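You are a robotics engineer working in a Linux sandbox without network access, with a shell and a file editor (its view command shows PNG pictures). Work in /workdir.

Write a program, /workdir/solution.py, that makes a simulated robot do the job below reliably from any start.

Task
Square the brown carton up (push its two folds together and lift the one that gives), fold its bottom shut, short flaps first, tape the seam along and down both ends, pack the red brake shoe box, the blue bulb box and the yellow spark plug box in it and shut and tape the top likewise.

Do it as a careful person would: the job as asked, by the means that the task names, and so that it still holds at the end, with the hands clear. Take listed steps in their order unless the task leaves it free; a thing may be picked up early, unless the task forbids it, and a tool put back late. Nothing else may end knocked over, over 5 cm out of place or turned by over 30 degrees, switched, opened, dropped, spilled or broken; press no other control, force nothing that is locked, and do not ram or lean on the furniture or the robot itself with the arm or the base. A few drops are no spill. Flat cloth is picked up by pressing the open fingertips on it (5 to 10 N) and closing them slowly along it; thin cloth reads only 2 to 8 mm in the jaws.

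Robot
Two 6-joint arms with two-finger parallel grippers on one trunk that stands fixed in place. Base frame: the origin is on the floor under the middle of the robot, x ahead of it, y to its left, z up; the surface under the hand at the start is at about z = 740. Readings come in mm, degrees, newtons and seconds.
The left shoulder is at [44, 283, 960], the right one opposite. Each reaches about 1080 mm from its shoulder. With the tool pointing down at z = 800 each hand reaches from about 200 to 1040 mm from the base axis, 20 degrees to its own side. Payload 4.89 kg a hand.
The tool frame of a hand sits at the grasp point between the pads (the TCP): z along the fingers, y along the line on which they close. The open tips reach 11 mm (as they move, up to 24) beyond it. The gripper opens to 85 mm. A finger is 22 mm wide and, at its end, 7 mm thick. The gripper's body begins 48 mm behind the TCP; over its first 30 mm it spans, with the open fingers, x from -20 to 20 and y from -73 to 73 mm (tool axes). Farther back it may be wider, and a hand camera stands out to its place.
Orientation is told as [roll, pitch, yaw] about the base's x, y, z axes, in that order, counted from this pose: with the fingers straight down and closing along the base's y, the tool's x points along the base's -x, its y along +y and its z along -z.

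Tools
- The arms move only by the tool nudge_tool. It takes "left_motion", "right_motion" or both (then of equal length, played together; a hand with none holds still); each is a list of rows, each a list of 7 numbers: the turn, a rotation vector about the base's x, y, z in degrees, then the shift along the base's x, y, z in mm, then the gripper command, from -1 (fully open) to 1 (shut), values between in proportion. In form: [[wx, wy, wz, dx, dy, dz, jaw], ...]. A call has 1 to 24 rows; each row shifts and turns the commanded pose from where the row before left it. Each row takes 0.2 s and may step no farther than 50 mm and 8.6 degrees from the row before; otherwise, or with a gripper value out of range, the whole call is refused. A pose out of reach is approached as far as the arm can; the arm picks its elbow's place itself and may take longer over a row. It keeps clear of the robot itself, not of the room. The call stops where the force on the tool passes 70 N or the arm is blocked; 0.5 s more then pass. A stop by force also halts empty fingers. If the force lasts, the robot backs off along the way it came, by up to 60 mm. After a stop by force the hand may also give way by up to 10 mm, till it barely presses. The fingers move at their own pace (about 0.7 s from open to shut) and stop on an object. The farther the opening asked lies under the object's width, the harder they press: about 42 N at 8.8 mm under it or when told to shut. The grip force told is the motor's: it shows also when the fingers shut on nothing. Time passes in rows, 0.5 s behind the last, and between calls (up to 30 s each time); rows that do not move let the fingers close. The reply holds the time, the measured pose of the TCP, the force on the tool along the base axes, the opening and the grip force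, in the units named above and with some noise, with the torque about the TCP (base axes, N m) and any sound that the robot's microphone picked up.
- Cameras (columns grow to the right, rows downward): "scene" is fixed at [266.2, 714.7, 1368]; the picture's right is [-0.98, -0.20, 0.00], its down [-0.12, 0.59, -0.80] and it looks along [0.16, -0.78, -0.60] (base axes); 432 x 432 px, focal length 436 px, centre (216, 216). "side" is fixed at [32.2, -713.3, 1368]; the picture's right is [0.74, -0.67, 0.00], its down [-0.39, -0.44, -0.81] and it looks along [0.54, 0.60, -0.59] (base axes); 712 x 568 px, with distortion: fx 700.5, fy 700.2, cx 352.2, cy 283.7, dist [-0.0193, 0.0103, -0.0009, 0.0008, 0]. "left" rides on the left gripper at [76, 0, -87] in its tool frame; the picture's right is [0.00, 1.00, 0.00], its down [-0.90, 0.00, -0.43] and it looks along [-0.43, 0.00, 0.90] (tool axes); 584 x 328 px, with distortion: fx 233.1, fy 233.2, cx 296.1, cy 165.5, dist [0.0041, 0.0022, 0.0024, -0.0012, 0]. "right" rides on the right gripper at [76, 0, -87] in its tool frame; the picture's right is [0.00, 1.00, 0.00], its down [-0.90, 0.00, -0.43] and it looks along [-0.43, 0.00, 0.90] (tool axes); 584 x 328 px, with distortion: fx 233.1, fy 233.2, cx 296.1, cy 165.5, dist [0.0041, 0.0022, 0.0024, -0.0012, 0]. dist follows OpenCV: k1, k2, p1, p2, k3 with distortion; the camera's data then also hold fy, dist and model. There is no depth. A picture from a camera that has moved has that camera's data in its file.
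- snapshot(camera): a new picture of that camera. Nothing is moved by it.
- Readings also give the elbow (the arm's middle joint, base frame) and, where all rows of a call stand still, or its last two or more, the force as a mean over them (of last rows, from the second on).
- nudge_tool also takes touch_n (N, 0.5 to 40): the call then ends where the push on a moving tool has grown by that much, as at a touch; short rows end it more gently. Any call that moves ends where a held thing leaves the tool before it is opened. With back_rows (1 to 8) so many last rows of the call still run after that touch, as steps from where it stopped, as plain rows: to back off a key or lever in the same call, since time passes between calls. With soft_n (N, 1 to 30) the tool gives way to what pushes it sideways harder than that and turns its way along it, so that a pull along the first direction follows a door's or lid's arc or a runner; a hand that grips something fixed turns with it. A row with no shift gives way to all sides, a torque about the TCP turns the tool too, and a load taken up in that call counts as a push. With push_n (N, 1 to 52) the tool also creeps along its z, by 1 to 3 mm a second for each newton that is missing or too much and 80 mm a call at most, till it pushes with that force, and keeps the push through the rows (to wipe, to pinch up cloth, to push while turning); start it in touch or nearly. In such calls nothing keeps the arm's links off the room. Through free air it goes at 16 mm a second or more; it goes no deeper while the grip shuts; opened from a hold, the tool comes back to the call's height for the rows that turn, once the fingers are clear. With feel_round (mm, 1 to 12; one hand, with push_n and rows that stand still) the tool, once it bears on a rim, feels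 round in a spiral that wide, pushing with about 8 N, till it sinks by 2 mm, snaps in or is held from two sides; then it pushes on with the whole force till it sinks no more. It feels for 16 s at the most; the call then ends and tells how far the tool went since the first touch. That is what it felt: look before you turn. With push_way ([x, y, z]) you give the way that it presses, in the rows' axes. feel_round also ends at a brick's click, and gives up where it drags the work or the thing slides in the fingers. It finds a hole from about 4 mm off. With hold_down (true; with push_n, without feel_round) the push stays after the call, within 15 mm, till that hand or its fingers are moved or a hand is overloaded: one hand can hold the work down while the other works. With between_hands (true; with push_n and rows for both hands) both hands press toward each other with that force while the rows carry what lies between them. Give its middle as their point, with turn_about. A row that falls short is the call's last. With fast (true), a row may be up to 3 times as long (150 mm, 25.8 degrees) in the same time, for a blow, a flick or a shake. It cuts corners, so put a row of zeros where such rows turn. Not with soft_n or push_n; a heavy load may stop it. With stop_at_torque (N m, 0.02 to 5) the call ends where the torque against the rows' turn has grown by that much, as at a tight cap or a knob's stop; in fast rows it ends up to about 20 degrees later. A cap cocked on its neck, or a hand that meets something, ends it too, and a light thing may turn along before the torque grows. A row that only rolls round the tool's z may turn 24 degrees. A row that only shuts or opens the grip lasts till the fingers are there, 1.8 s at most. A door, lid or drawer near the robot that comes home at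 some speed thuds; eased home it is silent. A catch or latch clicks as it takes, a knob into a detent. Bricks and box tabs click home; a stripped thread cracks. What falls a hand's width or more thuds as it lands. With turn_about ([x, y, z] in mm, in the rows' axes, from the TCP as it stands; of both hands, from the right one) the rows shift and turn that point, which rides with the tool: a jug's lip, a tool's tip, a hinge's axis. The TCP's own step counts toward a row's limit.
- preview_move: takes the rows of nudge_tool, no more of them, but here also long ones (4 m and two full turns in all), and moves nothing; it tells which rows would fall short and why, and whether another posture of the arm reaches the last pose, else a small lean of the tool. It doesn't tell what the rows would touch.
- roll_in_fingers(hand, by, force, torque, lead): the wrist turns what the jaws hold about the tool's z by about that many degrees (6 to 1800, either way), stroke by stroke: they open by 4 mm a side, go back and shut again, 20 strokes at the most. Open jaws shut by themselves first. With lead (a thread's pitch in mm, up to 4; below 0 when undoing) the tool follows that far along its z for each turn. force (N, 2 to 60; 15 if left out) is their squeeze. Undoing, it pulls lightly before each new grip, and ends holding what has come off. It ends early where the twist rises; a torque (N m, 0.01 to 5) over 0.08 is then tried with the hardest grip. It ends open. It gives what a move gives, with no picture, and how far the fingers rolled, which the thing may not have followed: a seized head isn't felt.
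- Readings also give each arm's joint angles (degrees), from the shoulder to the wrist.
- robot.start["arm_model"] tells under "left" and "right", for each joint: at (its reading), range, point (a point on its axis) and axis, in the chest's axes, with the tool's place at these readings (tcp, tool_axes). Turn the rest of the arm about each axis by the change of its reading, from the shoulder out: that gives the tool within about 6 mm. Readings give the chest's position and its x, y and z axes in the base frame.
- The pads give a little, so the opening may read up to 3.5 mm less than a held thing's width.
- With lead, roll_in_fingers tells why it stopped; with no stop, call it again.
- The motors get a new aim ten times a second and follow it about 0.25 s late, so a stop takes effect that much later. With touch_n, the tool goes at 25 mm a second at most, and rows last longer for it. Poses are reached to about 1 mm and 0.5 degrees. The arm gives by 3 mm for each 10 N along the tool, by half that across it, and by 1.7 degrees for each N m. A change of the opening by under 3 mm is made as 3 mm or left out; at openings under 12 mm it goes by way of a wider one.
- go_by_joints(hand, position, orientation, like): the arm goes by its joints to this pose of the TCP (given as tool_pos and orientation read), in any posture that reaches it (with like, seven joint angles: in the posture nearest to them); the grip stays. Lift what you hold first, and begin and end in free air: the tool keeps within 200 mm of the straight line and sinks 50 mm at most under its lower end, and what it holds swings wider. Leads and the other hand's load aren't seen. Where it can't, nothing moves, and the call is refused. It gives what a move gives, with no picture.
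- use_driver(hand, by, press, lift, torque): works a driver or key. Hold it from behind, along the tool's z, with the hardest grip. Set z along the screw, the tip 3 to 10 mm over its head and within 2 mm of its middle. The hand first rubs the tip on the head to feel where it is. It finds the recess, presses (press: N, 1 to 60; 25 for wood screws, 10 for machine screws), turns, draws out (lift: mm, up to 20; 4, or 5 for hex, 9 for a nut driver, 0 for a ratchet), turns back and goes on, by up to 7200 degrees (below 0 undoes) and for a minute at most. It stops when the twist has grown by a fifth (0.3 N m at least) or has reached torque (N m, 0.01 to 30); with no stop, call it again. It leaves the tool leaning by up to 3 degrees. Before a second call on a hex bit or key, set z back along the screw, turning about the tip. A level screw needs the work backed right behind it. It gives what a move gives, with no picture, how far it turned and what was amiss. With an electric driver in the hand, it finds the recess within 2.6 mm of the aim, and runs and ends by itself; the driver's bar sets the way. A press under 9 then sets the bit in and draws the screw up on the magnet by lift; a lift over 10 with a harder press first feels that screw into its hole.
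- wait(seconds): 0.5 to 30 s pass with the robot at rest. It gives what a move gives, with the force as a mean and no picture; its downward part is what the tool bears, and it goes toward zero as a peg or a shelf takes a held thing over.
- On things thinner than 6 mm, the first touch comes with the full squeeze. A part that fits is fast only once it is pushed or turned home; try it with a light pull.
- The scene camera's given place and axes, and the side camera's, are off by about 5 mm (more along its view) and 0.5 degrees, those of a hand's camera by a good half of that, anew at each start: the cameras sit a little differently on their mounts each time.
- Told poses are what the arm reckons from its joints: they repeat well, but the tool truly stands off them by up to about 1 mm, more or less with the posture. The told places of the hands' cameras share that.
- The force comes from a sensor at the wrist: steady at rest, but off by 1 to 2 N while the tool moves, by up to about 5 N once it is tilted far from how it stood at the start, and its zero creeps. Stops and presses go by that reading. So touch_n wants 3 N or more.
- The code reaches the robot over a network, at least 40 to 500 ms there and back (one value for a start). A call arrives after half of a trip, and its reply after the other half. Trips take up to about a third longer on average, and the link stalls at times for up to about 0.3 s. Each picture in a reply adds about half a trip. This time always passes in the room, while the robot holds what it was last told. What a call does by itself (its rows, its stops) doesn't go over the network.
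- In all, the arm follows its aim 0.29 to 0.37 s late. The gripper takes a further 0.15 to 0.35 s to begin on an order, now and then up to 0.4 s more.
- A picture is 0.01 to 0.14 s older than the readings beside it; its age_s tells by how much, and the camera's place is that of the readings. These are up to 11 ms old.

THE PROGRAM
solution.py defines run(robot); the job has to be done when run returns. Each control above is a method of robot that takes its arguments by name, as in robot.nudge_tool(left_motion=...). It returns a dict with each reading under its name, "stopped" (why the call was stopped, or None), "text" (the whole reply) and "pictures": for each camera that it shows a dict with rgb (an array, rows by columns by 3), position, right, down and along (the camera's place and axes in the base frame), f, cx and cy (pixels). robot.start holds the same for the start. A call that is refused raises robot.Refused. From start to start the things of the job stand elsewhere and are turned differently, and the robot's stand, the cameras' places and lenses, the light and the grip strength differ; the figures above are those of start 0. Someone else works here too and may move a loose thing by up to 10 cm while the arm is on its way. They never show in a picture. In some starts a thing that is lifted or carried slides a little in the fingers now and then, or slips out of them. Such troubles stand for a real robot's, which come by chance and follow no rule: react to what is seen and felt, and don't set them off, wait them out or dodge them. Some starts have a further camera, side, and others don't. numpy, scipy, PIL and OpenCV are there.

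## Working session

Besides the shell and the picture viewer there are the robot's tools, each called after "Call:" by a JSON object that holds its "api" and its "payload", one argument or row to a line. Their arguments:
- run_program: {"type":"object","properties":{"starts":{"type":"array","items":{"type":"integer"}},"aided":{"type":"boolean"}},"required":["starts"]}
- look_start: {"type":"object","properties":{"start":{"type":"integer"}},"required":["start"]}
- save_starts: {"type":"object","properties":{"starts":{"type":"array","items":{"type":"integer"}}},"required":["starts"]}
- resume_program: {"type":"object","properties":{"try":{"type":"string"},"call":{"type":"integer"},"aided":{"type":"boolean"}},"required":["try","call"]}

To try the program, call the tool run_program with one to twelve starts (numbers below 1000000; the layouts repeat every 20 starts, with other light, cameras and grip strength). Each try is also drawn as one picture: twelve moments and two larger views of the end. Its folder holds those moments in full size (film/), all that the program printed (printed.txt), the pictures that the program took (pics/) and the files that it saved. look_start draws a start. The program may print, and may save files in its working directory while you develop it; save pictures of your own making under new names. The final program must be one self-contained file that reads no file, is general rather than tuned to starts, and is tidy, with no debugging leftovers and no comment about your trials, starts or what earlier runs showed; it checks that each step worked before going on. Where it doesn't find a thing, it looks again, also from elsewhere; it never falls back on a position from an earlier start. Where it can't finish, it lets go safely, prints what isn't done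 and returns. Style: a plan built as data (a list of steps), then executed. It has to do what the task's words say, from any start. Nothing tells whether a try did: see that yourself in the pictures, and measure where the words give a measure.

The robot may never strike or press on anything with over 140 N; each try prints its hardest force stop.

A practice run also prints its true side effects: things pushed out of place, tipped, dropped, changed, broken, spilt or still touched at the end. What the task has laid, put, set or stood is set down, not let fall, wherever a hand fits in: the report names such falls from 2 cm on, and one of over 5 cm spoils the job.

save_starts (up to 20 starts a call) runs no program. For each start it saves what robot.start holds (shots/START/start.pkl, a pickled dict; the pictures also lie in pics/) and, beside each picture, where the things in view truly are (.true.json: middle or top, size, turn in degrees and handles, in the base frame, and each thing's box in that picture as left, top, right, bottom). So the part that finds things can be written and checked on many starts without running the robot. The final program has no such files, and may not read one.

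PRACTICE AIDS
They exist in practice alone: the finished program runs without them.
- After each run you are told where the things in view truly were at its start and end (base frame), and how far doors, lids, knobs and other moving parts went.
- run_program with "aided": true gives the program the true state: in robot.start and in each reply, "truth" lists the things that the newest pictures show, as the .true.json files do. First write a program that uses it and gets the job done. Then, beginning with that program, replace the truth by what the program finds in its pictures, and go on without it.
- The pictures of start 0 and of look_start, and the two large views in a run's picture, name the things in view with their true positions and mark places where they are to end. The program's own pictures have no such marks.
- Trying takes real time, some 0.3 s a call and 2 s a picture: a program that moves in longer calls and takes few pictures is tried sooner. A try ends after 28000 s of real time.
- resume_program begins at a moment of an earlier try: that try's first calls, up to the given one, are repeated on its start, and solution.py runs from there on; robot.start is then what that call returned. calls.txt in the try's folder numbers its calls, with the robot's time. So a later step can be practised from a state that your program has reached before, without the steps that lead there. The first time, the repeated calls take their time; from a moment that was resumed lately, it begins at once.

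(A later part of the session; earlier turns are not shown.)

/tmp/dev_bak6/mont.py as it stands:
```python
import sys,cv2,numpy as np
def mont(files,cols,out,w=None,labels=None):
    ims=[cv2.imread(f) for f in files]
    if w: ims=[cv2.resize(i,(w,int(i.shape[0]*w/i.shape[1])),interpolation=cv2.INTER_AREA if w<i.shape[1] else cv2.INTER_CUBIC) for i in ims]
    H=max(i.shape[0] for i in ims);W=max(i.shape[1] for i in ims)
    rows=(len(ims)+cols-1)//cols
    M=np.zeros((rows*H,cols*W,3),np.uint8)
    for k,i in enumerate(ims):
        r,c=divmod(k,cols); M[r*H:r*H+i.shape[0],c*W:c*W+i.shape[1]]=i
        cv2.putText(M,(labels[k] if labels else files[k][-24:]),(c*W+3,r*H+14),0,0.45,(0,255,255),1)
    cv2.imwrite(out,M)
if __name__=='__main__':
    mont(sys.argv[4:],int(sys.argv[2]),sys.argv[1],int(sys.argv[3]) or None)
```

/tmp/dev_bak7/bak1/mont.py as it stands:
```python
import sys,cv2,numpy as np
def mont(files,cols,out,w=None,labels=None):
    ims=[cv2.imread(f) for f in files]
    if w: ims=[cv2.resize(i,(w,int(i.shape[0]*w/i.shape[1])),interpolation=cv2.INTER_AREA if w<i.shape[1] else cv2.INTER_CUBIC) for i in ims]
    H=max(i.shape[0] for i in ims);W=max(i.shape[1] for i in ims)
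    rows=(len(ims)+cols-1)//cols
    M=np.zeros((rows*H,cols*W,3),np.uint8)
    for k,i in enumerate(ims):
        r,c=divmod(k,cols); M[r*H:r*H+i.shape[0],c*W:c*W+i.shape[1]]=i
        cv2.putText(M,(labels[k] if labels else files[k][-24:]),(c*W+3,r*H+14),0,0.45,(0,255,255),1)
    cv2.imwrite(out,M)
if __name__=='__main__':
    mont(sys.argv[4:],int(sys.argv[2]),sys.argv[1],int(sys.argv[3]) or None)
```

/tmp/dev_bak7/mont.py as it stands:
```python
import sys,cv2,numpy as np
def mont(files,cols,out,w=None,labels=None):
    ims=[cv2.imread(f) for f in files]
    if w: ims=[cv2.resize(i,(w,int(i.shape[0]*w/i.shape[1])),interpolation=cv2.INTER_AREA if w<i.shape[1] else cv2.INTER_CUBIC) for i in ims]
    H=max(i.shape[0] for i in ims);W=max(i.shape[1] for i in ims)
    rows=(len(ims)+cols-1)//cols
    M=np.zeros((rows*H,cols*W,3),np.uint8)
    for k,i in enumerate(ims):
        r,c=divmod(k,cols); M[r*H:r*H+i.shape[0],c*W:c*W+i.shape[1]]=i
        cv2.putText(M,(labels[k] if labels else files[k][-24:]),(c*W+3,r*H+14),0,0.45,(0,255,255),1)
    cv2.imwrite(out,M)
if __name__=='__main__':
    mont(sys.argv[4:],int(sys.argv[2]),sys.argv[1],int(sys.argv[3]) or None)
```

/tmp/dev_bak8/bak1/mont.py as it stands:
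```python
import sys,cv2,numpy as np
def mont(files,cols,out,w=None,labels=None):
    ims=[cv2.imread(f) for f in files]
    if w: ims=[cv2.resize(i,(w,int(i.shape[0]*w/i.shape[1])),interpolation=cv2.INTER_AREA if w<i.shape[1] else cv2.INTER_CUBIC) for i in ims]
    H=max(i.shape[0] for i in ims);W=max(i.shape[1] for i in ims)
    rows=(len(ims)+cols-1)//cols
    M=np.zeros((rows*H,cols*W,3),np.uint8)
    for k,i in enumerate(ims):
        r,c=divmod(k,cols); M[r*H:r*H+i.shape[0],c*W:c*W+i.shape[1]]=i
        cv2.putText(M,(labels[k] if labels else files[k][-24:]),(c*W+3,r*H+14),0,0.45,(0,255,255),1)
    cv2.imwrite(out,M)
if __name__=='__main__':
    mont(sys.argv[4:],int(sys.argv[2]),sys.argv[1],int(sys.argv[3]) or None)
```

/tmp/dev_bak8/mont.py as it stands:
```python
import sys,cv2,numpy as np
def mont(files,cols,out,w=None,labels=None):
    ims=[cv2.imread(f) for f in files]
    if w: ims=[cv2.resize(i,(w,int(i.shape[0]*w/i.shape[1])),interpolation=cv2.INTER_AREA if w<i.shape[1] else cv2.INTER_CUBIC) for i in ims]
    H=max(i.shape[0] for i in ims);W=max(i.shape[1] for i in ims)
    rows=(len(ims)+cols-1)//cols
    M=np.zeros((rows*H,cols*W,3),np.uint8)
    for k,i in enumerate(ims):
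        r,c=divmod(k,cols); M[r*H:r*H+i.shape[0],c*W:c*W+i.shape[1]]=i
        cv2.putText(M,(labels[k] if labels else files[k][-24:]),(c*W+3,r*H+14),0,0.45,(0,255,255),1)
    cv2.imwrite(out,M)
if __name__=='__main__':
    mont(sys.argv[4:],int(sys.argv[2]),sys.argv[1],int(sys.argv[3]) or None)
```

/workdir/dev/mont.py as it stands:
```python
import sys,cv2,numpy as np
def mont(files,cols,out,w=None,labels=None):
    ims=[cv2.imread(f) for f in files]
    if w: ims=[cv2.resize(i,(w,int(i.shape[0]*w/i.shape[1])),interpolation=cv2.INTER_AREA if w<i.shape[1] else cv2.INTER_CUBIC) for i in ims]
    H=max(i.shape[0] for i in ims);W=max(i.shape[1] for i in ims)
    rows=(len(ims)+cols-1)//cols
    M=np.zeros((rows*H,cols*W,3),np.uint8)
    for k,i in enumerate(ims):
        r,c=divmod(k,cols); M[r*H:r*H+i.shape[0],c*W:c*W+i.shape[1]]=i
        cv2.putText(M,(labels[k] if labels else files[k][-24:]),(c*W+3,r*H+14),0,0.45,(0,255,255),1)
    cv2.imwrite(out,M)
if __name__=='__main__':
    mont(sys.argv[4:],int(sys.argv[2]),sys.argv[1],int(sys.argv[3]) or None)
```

```bash
cd /workdir; sed -n '/== 5/,$p' runs/068_start114/log.txt | cut -c1-220 | head -40; grep -E "^11[4-7] " runs/068_start114/text.txt | sed 's/left_[a-z_ ]*: [^|]*| //g' | cut -c1-420; echo; sed -n '/== 5/,$p' runs/068_start100/log.txt | grep -v "roller \[" | cut -c1-200
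```

```text
[92 206s] == 5 tape the bottom wall 374 {'nudge_tool': 238, 'snapshot': 74, 'wait': 29}
[95 212s]   fit carton (90,-180,[88,88,53,53,0,0,0,0]) (462, -219, -125) q0.91 n17502 err [1.5, 2.4] 1.3
[95 212s]   fit carton (90,-180,[90,90,90,90,0,0,0,0]) (460, -222, -125) q0.93 n15372 err [-0.3, -1.3] 1.1
[102 226s] held [0.4, -0.5, -2.2]
[105 229s]   fit carton (90,-180,[90,90,90,90,0,0,0,0]) (459, -222, -124) q0.89 n28233 err [2.3, -2.1] 0.4
[109 237s]   fit tape gun (0,) (350, -624, 8) q0.85 n5975 err [-0.5, -1.4] 0.1
[111 241s]   touch right 0.0 [-1.5, 0.3, 1.0] 
[115 249s] gun in hand [-3.3, -6.8, 0.9] g0 30 N 20.9 true [-2.6, -3.2, -0.0] w 22.0
[117 255s] heard thud
[117 255s]    OFF {'right': [0.0, 0.0]} {'right': [9.0, 35.0, 0.0, 54.0, 42.0, 55.0, 25.0]} stopped in row 7 (right hand): the held thing left the tool; the commanded pose is now the measured one
[117 255s] TROUBLE tape (0,) a move was stopped: stopped in row 7 (right hand): the held thing left the tool; the commanded pose is now the measured one
[118 255s] t117 [386.0, -170.0, 876.0] -123.0 90  bw92 lw88 rw88 bbf90 lbf90 rbf90 fbf90 btf1 ltf1 rtf0 ftf1
[120 257s]   touch right 0.0 [0.4, -1.5, -1.6] 
[122 262s]   touch left 0.0 [1.2, -1.7, 1.7] 
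[124 265s]   fit tape gun (0,) (796, 231, -143) q0.13 n953 err [168.2, 736.8] 29.7
[124 265s]   fit tape gun (1,) (787, 207, 92) q0.37 n882 err [203.9, 874.8] 84.9
[124 265s]   fit tape gun (2,) (776, 209, -129) q0.68 n1850 err [167.8, 700.5] 44.2
[124 265s]   fit tape gun (3,) (769, 202, -127) q0.65 n1731 err [163.6, 692.7] 45.8
[127 273s]   fit tape gun (2,) (787, 199, -134) q0.66 n2746 err [10.9, -12.8] 0.1
[127 273s]   fit tape gun (0,) (776, 178, 50) q0.11 n903 err [98.8, 128.1] 4.2
[127 273s]   fit tape gun (1,) (793, 208, 61) q0.25 n1050 err [100.2, 164.8] 14.6
[127 273s]   fit tape gun (3,) (783, 195, -134) q0.65 n2733 err [6.3, -17.4] 0.0
[129 276s]   fit tape gun (2,) (786, 200, -133) q0.67 n2875 err [10.9, -12.4] 0.7
[129 276s]   fit tape gun (0,) (775, 177, 50) q0.11 n915 err [98.5, 126.3] 3.5
[129 276s]   fit tape gun (1,) (792, 207, 60) q0.25 n1048 err [99.9, 162.7] 13.6
[129 276s]   fit tape gun (3,) (784, 195, -134) q0.66 n2837 err [7.1, -16.7] -0.2
[129 276s] FETCH 2 (786, 200, -133) true [[789.0, 202.0, 801.0]] -134.0 90
[129 276s] TROUBLE tape (0,) a pose is out of reach of the right hand
[130 276s] t129 [386.0, -170.0, 876.0] -123.0 90  bw92 lw88 bbf53 lbf89 fbf53 btf1 ltf1
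[132 279s]   touch left 0.0 [0.9, -0.5, 0.7] 
[133 282s]   touch right 0.0 [0.2, -0.2, -1.0] 
[135 284s]   fit tape gun (2,) (787, 200, -133) q0.67 n2842 err [11.1, -12.3] 0.7
[135 284s]   fit tape gun (0,) (774, 177, 50) q0.11 n902 err [97.0, 125.8] 3.7
[135 284s]   fit tape gun (1,) (791, 208, 62) q0.26 n1062 err [95.8, 165.6] 15.7
[135 284s]   fit tape gun (3,) (784, 195, -134) q0.66 n2785 err [7.1, -16.7] -0.2
[135 284s] FETCH 2 (787, 200, -133) true [[789.0, 202.0, 801.0]] -134.0 90
[135 284s] TROUBLE tape (0,) a pose is out of reach of the right hand
[136 284s] t135 [386.0, -170.0, 876.0] -123.0 90  bw92 lw88 bbf53 lbf89 fbf53 btf1 ltf1
[138 287s]   touch left 0.0 [0.7, -0.8, 0.7] 
[139 290s]   touch right 0.0 [0.2, -0.4, -1.0] 
114 t: 249.0 | right_tool_pos: [557.7, -593.5, 1020.9] | right_orientation: [-0.1, 40.1, 8.2] | right_wrist_force: [0.4, -0.6, -3.9] | right_wrist_torque: [-0.01, 0.08, -0.04] | right_grip_width: 22.0 | right_finger_force: 20.9 | right_joint angles: [-24.6, 26.5, 0.0, 74.7, 66.0, 110.5, -26.2] | right_elbow: [236.1, -493.0, 1340.1] | right joints allow a turn about the tool's z of: [200.0, -150.0] | chest position: [
116 t: 252.8 | right_tool_pos: [662.0, -223.9, 1093.7] | right_orientation: [36.3, 33.3, 1.6] | right_wrist_force: [-0.1, -1.3, -5.9] | right_wrist_torque: [0.08, 0.26, -0.07] | right_grip_width: 22.0 | right_finger_force: 20.8 | right_joint angles: [-6.3, 33.0, 0.0, 56.8, 52.1, 58.3, -7.8] | right_elbow: [290.9, -439.1, 1316.0] | right joints allow a turn about the tool's z of: [180.0, -160.0] | chest position: [-0.
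117 t: 254.8 | right_tool_pos: [568.8, -62.9, 1104.0] | right_orientation: [3.8, 56.5, -30.4] | right_wrist_force: [0.5, -1.3, -1.5] | right_mean force: [-0.03, -0.82, -1.87] | right_wrist_torque: [0.2, 0.23, -0.05] | right_grip_width: 0.0 | right_finger_force: 12.2 | right_joint angles: [8.9, 35.1, 0.0, 54.4, 41.9, 54.7, 25.3] | right_elbow: [301.0, -374.9, 1307.7] | right joints allow a turn about the tool's z of: 

[93 216s] == 5 tape the bottom wall 379 {'nudge_tool': 231, 'snapshot': 76, 'wait': 25}
[96 222s]   fit carton (90,-180,[88,88,53,53,0,0,0,0]) (425, -204, -124) q0.91 n17322 err [-1.6, 0.7] 0.2
[96 222s]   fit carton (90,-180,[90,90,90,90,0,0,0,0]) (424, -205, 56) q0.96 n15411 err [-3.1, -0.6] 0.4
[103 236s] held [0.3, 0.1, -2.4]
[106 239s]   fit carton (90,-180,[90,90,90,90,0,0,0,0]) (425, -206, -122) q0.87 n26862 err [1.4, -3.9] -0.9
[109 244s]   fit tape gun (0,) (340, -574, -3) q0.85 n6356 err [-4.6, -1.4] 0.2
[111 248s]   touch right 0.0 [-0.3, -0.6, 0.3] 
[116 258s] gun in hand [0.0, -3.2, 0.0] g0 18 N 39.4 true [0.2, -8.1, 0.2] w 21.9
[117 261s] heard thud
[117 261s]    OFF {'right': [0.0, 0.0]} {'right': [-31.0, 18.0, 0.0, 77.0, 51.0, 79.0, -8.0]} stopped in row 5 (right hand): the held thing left the tool; the commanded pose is now the measured one
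[117 261s] TROUBLE tape (0,) a move was stopped: stopped in row 5 (right hand): the held thing left the tool; the commanded pose is now the measured one
[118 261s] t117 [350.0, -154.0, 876.0] -121.0 90  bw92 lw88 rw88 bbf90 lbf90 rbf90 fbf90 btf0 ltf0 rtf0 ftf1
[120 263s]   touch right 0.0 [-0.7, 1.6, 0.1] 
[122 268s]   touch left 0.0 [0.1, -0.5, -2.8] 
[124 271s]   fit tape gun (0,) (541, -463, -7) q-0.63 n-641 err [74.7, 109.4] -3.3
[124 271s]   fit tape gun (1,) (696, -562, 64) q0.22 n1066 err [160.0, 96.4] 68.3
[124 271s]   fit tape gun (2,) (545, -506, 12) q-0.53 n-494 err [71.8, 96.8] 16.0
[124 271s]   fit tape gun (3,) (543, -501, 10) q-0.52 n-467 err [71.2, 98.0] 13.5
[133 290s]   fit tape gun (0,) (616, -262, 97) q-0.29 n2013 err [26.4, 395.3] -78.8
[133 290s]   fit tape gun (1,) (620, -267, -84) q0.60 n10055 err [85.9, 208.9] -80.2
[133 290s]   fit tape gun (2,) (612, -258, 117) q-0.13 n2022 err [-5.9, 384.2] -59.3
[133 290s]   fit tape gun (3,) (634, -299, -68) q-0.18 n1603 err [124.0, 188.2] -63.8
[135 294s]   fit tape gun (1,) (619, -267, -84) q0.70 n5744 err [33.8, 1.4] -0.1
[135 294s]   fit tape gun (0,) (616, -262, 97) q0.53 n1558 err [-24.5, 188.0] 0.9
[135 294s]   fit tape gun (2,) (614, -262, 104) q0.24 n1188 err [-37.1, 183.2] 7.8
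[135 294s]   fit tape gun (3,) (617, -261, 102) q0.29 n1272 err [-30.9, 185.7] 6.0
[135 294s] FETCH 1 (619, -267, -84) true [[619.0, -265.0, 764.0]] -84.0 178
[138 302s]   touch right 0.0 [-0.5, 1.1, 0.6] 
[146 322s]   touch right 21.9 [-0.1, -0.9, -2.6] stopped in row 17 (right hand): the force on the tool change
[153 339s]   fit tape gun (0,) (384, -575, -3) q0.79 n4447 err [-2.5, 0.5] 0.1
[153 339s]   fit tape gun (1,) (383, -576, 178) q0.31 n1724 err [-191.5, -26.3] 0.8
[153 339s]   fit tape gun (2,) (385, -572, -2) q0.41 n1980 err [-2.3, 5.4] 1.2
[153 339s]   fit tape gun (3,) (385, -572, -1) q0.43 n2044 err [-2.8, 6.2] 2.0
[156 342s]   fit tape gun (0,) (385, -575, -3) q0.72 n5591 err [-1.9, 0.2] 0.0
[156 342s]   fit tape gun (1,) (386, -576, 177) q0.46 n1724 err [-189.1, -25.7] 0.3
[156 342s]   fit tape gun (2,) (386, -572, -2) q0.27 n1871 err [-1.0, 5.1] 1.2
[156 342s]   fit tape gun (3,) (391, -575, 0) q0.28 n1870 err [3.2, 5.2] 3.0
[159 345s]   fit carton (90,-180,[88,88,53,53,0,0,0,0]) (424, -197, -121) q0.93 n12777 err [1.8, 5.5] -0.0
[159 345s]   fit carton (90,-180,[90,90,90,90,0,0,0,0]) (421, -202, -121) q0.93 n11593 err [-1.3, 0.9] 0.2
[162 347s]   fit carton (90,-180,[88,88,53,53,0,0,0,0]) (424, -196, -120) q0.92 n13104 err [1.7, 6.8] 0.5
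[162 347s]   fit carton (90,-180,[90,90,90,90,0,0,0,0]) (421, -201, -121) q0.92 n12001 err [-1.2, 1.2] 0.1
[169 360s] held [0.4, 0.1, -2.1]
[173 367s]   fit carton (90,-180,[90,90,90,90,0,0,0,0]) (422, -204, 59) q0.84 n27394 err [-0.0, -1.7] -0.5
[176 370s]   fit carton (90,-180,[90,90,90,90,0,0,0,0]) (422, -204, -121) q0.83 n27257 err [-0.2, -2.2] -0.7
[179 374s]   fit tape gun (0,) (384, -576, -3) q0.82 n5849 err [-3.0, -1.3] -0.1
[179 374s]   fit tape gun (1,) (370, -576, 177) q0.92 n2925 err [-205.0, -25.7] 0.1
[179 374s]   fit tape gun (2,) (393, -573, -3) q0.30 n2321 err [5.7, 3.3] 0.5
[179 374s]   fit tape gun (3,) (395, -578, 0) q0.35 n2660 err [7.3, 1.8] 3.0
[181 379s]   touch right 0.0 [-0.2, -1.0, 0.5] 
[185 387s] gun in hand [0.0, 0.0, 0.0] g0 30 N 39.5 true [1.6, -2.9, 1.4] w 21.9
[190 396s] gun in hand [0.0, 0.0, 0.0] g0 30 N 39.4 true [1.0, -2.0, 0.9] w 21.9
[193 402s]   touch right 22.1 [-0.4, 2.8, -4.4] stopped in row 9 (right hand): the force on the tool changed
[199 409s] rolled [-134.0, 0.0, -40.0] [-134.0, 1.0, -5.0] 3
[201 411s] gun in hand [0.0, 0.0, 0.0] g0 30 N 39.9 true [1.0, -2.5, 0.7] w 21.9
[204 416s]   touch right 25.4 [-0.6, 1.9, -3.4] stopped in row 7 (right hand): the force on the tool changed
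[223 447s] held [0.4, 0.6, -3.0]
[225 450s] rolled [-100.0, 0.0, 17.0] [120.0, -0.0, 17.0] 12
[227 454s] gun in hand [0.0, 0.0, 0.0] g0 30 N 39.9 true [-0.3, -5.7, 0.6] w 21.9
[230 459s]   touch right 24.0 [-2.0, 0.7, -3.9] stopped in row 9 (right hand): the force on the tool changed
[235 465s] rolled [136.0, -1.0, -24.0] [136.0, 0.0, -57.0] 3
[236 469s] heard snap
[237 469s] gun in hand [0.0, 0.0, 0.0] g0 30 N 39.7 true [-0.6, -5.2, 0.3] w 21.9
[241 475s] gun in hand [-1.3, -7.8, 2.4] g0 30 N 39.6 true [-0.8, -6.0, 0.9] w 21.9
[242 481s]    OFF {'right': [0.0, 0.0]} {'right': [-62.0, 8.0, 0.0, 159.0, 181.0, 69.0, -57.0]} a pose was out of reach
[242 481s] TROUBLE tape (0,) a move was stopped: a pose was out of reach
[243 481s] t242 [350.0, -156.0, 876.0] -120.0 90  bw92 lw88 rw88 bbf90 lbf90 rbf90 fbf90 btf1 ltf0 ftf0
[246 493s]   touch right 0.0 [0.5, -0.7, -4.0] 
[249 497s] gun in hand [-1.3, -7.8, 2.4] g0 30 N 39.5 true [-0.8, -6.5, 1.2] w 21.9
[250 503s]    OFF {'right': [0.0, 0.0]} {'right': [-62.0, 8.0, 0.0, 159.0, 181.0, 68.0, -57.0]} a pose was out of reach
[250 503s] TROUBLE let_go () a move was stopped: a pose was out of reach
[251 503s] t250 [350.0, -156.0, 876.0] -120.0 90  bw92 lw88 rw88 bbf90 lbf90 rbf90 fbf90 btf1 ltf0 ftf0
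[254 515s]   touch right 0.0 [0.3, -0.9, -4.6] 
[257 519s] gun in hand [-2.6, -9.8, 9.3] g0 30 N 40.2 true [-2.0, -7.1, 8.0] w 21.9
[258 525s]    OFF {'right': [0.0, 0.0]} {'right': [-62.0, 5.0, 0.0, 159.0, 178.0, 69.0, -57.0]} a pose was out of reach
[258 525s] TROUBLE let_go () a move was stopped: a pose was out of reach
[259 525s] t258 [350.0, -156.0, 876.0] -120.0 90  bw92 lw88 rw88 bbf90 lbf90 rbf90 fbf90 btf1 ltf0 ftf0
[259 525s] GAVE UP at 5
```

```bash
cd /workdir; grep -B8 -A12 TROUBLE runs/068_start111/log.txt | cut -c1-200; grep -E "^244 " runs/068_start111/text.txt | cut -c1-1500; grep -h "gun in hand" runs/068_start{103,104,111}/log.txt | cut -c1-100; python3 dev/mont.py /tmp/m.png 2 700 runs/068_start114/t117.png runs/068_start114/t129.png runs/068_start100/t117.png runs/068_start100/t242.png
```

```text
[223 465s]   fit carton (90,-90,[90,90,90,90,0,0,0,0]) (486, -257, -90) q0.95 n11834 err [3.5, 0.9] -0.0
[226 472s] squeeze [21.6, 22.3]
[232 481s]   fit carton (90,0,[90,90,90,90,0,0,0,0]) (483, -259, -91) q0.92 n12628 err [-1.2, 0.4] -0.4
[232 481s] carry (483, -259, -91) 0.0 -> (420, -232, -125) 0.0 -15.0 room [21.0]
[238 491s]   fit carton (90,0,[90,90,90,90,0,0,0,0]) (486, -259, -91) q0.91 n12427 err [2.1, -0.4] 0.4
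[241 498s] squeeze [22.2, 21.4]
[244 506s]    OFF {'left': [0.0, 0.0], 'right': [0.0, 0.0]} {'left': [29.0, 45.0, 0.0, 80.0, 107.0, 62.0, -97.0], 'right': [-44.0, -8.0, 0.0, 159.0, 131.0, 63.0, -100.0]} a pose was out of reach
[244 506s]    OFF {'left': [0.0, 0.0], 'right': [0.0, 0.0]} {'left': [29.0, 45.0, 0.0, 80.0, 107.0, 62.0, -97.0], 'right': [-44.0, -8.0, 0.0, 159.0, 131.0, 63.0, -100.0]} a pose was out of reach
[244 506s] TROUBLE stand (1,) a move was stopped: a pose was out of reach
[245 506s] t244 [492.0, -278.0, 792.0] -126.0 90  bw92 lw88 rw88 bbf90 lbf90 rbf90 fbf90 btf1 ltf0 rtf0 ftf0
[248 517s]   touch left 0.0 [-0.9, 1.4, -0.7] 
[250 526s]   touch right 0.0 [0.2, -0.8, -0.4] 
[251 526s] s6 [492.0, -278.0, 792.0] -126.0 90  bw92 lw88 rw88 bbf90 lbf90 rbf90 fbf90 btf1 ltf0 rtf0 ftf0
[251 526s] == 7 pack the red brake shoe box wall 1044 {'nudge_tool': 797, 'snapshot': 146, 'wait': 47}
[254 530s]   fit red box (18.0,False) (463, 117, -87) q0.83 n4488 err [-1.1, 0.9] 0.3
[256 535s]   touch left 0.0 [0.3, 0.2, 0.5] 
[260 541s] box in hand w 56.2 ('true', [1.6, 0.1, 0.2], 0)
[265 548s]   fit carton (90,0,[90,90,90,90,0,0,0,0]) (422, -229, -126) q0.89 n21360 err [3.0, 1.2] 0.5
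[266 548s] box in hand w 56.2 ('true', [1.1, -0.6, -0.0], 0)
[269 563s]   touch left 9.2 [0.2, 0.1, -2.4] stopped in row 10 (left hand): the force on the tool changed
[273 570s]   fit red box (7.0,False) (399, -277, 179) q0.72 n2099 err [-1.3, 1.9] -0.1
244 t: 505.6 | left_tool_pos: [506.6, -113.1, 802.3] | left_orientation: [-17.3, -28.8, -116.6] | left_wrist_force: [-1.0, 1.2, -0.3] | left_wrist_torque: [-0.16, -0.07, 0.15] | left_grip_width: 69.8 | left_finger_force: 0.0 | left_joint angles: [29.1, 44.9, 0.0, 80.0, 106.7, 61.8, -96.6] | left_elbow: [319.1, 267.9, 1261.0] | right_tool_pos: [340.8, -350.0, 802.4] | right_orientation: [17.3, -29.0, 46.3] | right_wrist_force: [0.1, -0.4, 0.2] | right_wrist_torque: [0.04, 0.0, 0.03] | right_grip_width: 70.6 | right_finger_force: 0.1 | right_joint angles: [-44.0, -8.0, 0.0, 158.9, 131.2, 62.6, -99.7] | right_elbow: [22.0, -374.0, 1381.0] | right hand out of reach, approached as far as the arm can: row 2 (row 2: the arm would meet the robot's body; short by 3.0 mm and 0.0 degrees) | left joints allow a turn about the tool's z of: [70.0, -270.0] | right joints allow a turn about the tool's z of: [10.0, -70.0] | chest position: [0.1, -0.1, 960.1] | chest axes: [[1.0, 0.0, 0.0], [0.0, 1.0, 0.0], [0.0, 0.0, 1.0]]
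[128 283s] gun in hand [0.0, -5.3, -0.0] g0 10 N 31.4 true [0.1, -8.3, 1.3] w 22.1
[133 293s] gun in hand [0.0, -5.3, -0.0] g0 10 N 32.0 true [-0.0, -8.6, 1.9] w 22.1
[145 310s] gun in hand [0.0, -5.3, -0.0] g0 10 N 31.3 true [-0.3, -8.7, 2.2] w 22.1
[173 359s] gun in hand [0.0, -5.3, -0.0] g0 10 N 31.4 true [-0.4, -8.4, 1.6] w 22.1
[183 376s] gun in hand [-1.5, -12.8, 2.7] g0 10 N 32.1 true [-0.6, -8.9, 1.7] w 22.1
[187 383s] gun in hand [-1.5, -12.8, 2.7] g0 10 N 31.2 true [-0.6, -8.9, 1.1] w 22.1
[372 761s] gun in hand [0.0, -5.9, 0.0] g0 8 N 31.4 true [-0.1, -8.9, 1.0] w 22.1
[376 768s] gun in hand [0.0, -5.9, 0.0] g0 8 N 31.1 true [0.1, -8.7, 1.6] w 22.1
[387 784s] gun in hand [0.0, -5.9, 0.0] g0 8 N 31.0 true [-0.4, -9.4, 1.0] w 22.1
[415 835s] gun in hand [0.0, -5.9, 0.0] g0 8 N 30.8 true [-0.3, -9.6, 0.8] w 22.1
[426 852s] gun in hand [-1.3, -12.6, 2.0] g0 8 N 31.8 true [-0.8, -9.3, 1.1] w 22.1
[430 858s] gun in hand [-1.3, -12.6, 2.0] g0 8 N 30.7 true [-1.2, -9.4, 1.0] w 22.1
[129 260s] gun in hand [0.0, -0.0, 0.0] g0 30 N 36.0 true [1.9, -1.7, 1.0] w 22.1
[133 269s] gun in hand [0.0, -0.0, 0.0] g0 30 N 36.1 true [1.7, -1.7, 0.8] w 22.1
[144 284s] gun in hand [0.0, -0.0, 0.0] g0 30 N 36.0 true [1.1, -2.1, 0.8] w 22.1
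[172 328s] gun in hand [0.0, -0.0, 0.0] g0 30 N 36.0 true [1.1, -2.3, 0.5] w 22.1
[182 343s] gun in hand [0.0, -0.0, 0.0] g0 30 N 36.0 true [0.4, -2.8, 0.9] w 22.1
[186 348s] gun in hand [0.0, -0.0, 0.0] g0 30 N 35.6 true [0.5, -3.0, 1.0] w 22.1
[367 683s] gun in hand [0.0, 0.0, 0.0] g0 30 N 36.5 true [1.0, -1.8, 1.3] w 22.1
[372 692s] gun in hand [0.0, 0.0, 0.0] g0 30 N 35.6 true [1.7, -2.0, 1.4] w 22.1
[382 705s] gun in hand [0.0, 0.0, 0.0] g0 30 N 35.7 true [0.7, -2.1, 1.5] w 22.1
[410 748s] gun in hand [0.0, 0.0, 0.0] g0 30 N 35.8 true [0.5, -2.3, 0.6] w 22.1
[420 763s] gun in hand [0.0, 0.0, 0.0] g0 30 N 35.4 true [-0.4, -2.4, 0.9] w 22.1
[424 768s] gun in hand [0.0, 0.0, 0.0] g0 30 N 35.8 true [-1.1, -3.0, 1.4] w 22.1
[135 297s] gun in hand [-0.5, -11.1, 4.7] g0 6 N 20.5 true [0.3, -7.6, 4.0] w 21.8
[139 306s] gun in hand [-0.5, -11.1, 4.7] g0 6 N 20.9 true [0.3, -7.8, 3.5] w 21.8
[151 325s] gun in hand [-0.5, -11.1, 4.7] g0 6 N 20.2 true [-0.1, -8.5, 3.1] w 21.8
[176 372s] gun in hand [-0.5, -11.1, 4.7] g0 6 N 20.9 true [0.0, -9.3, 3.9] w 21.8
[187 390s] gun in hand [-0.5, -11.1, 4.7] g0 6 N 20.8 true [-1.2, -9.9, 3.4] w 21.8
[191 397s] gun in hand [-0.5, -11.1, 4.7] g0 6 N 20.4 true [-0.8, -9.7, 3.2] w 21.8
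[386 806s] gun in hand [0.0, -6.4, 0.0] g0 6 N 20.3 true [0.1, -6.5, 3.9] w 21.8
[390 816s] gun in hand [0.0, -6.4, 0.0] g0 6 N 20.3 true [0.8, -7.1, 3.5] w 21.8
[401 833s] gun in hand [-0.8, -11.6, 3.5] g0 6 N 20.5 true [-0.2, -8.2, 2.6] w 21.8
[427 881s] gun in hand [-0.8, -11.6, 3.5] g0 6 N 20.4 true [0.3, -7.9, 3.3] w 21.8
[438 899s] gun in hand [-0.8, -11.6, 3.5] g0 6 N 20.2 true [-1.2, -9.4, 3.1] w 21.8
[442 905s] gun in hand [-0.8, -11.6, 3.5] g0 6 N 20.3 true [-1.1, -9.3, 3.2] w 21.8
```

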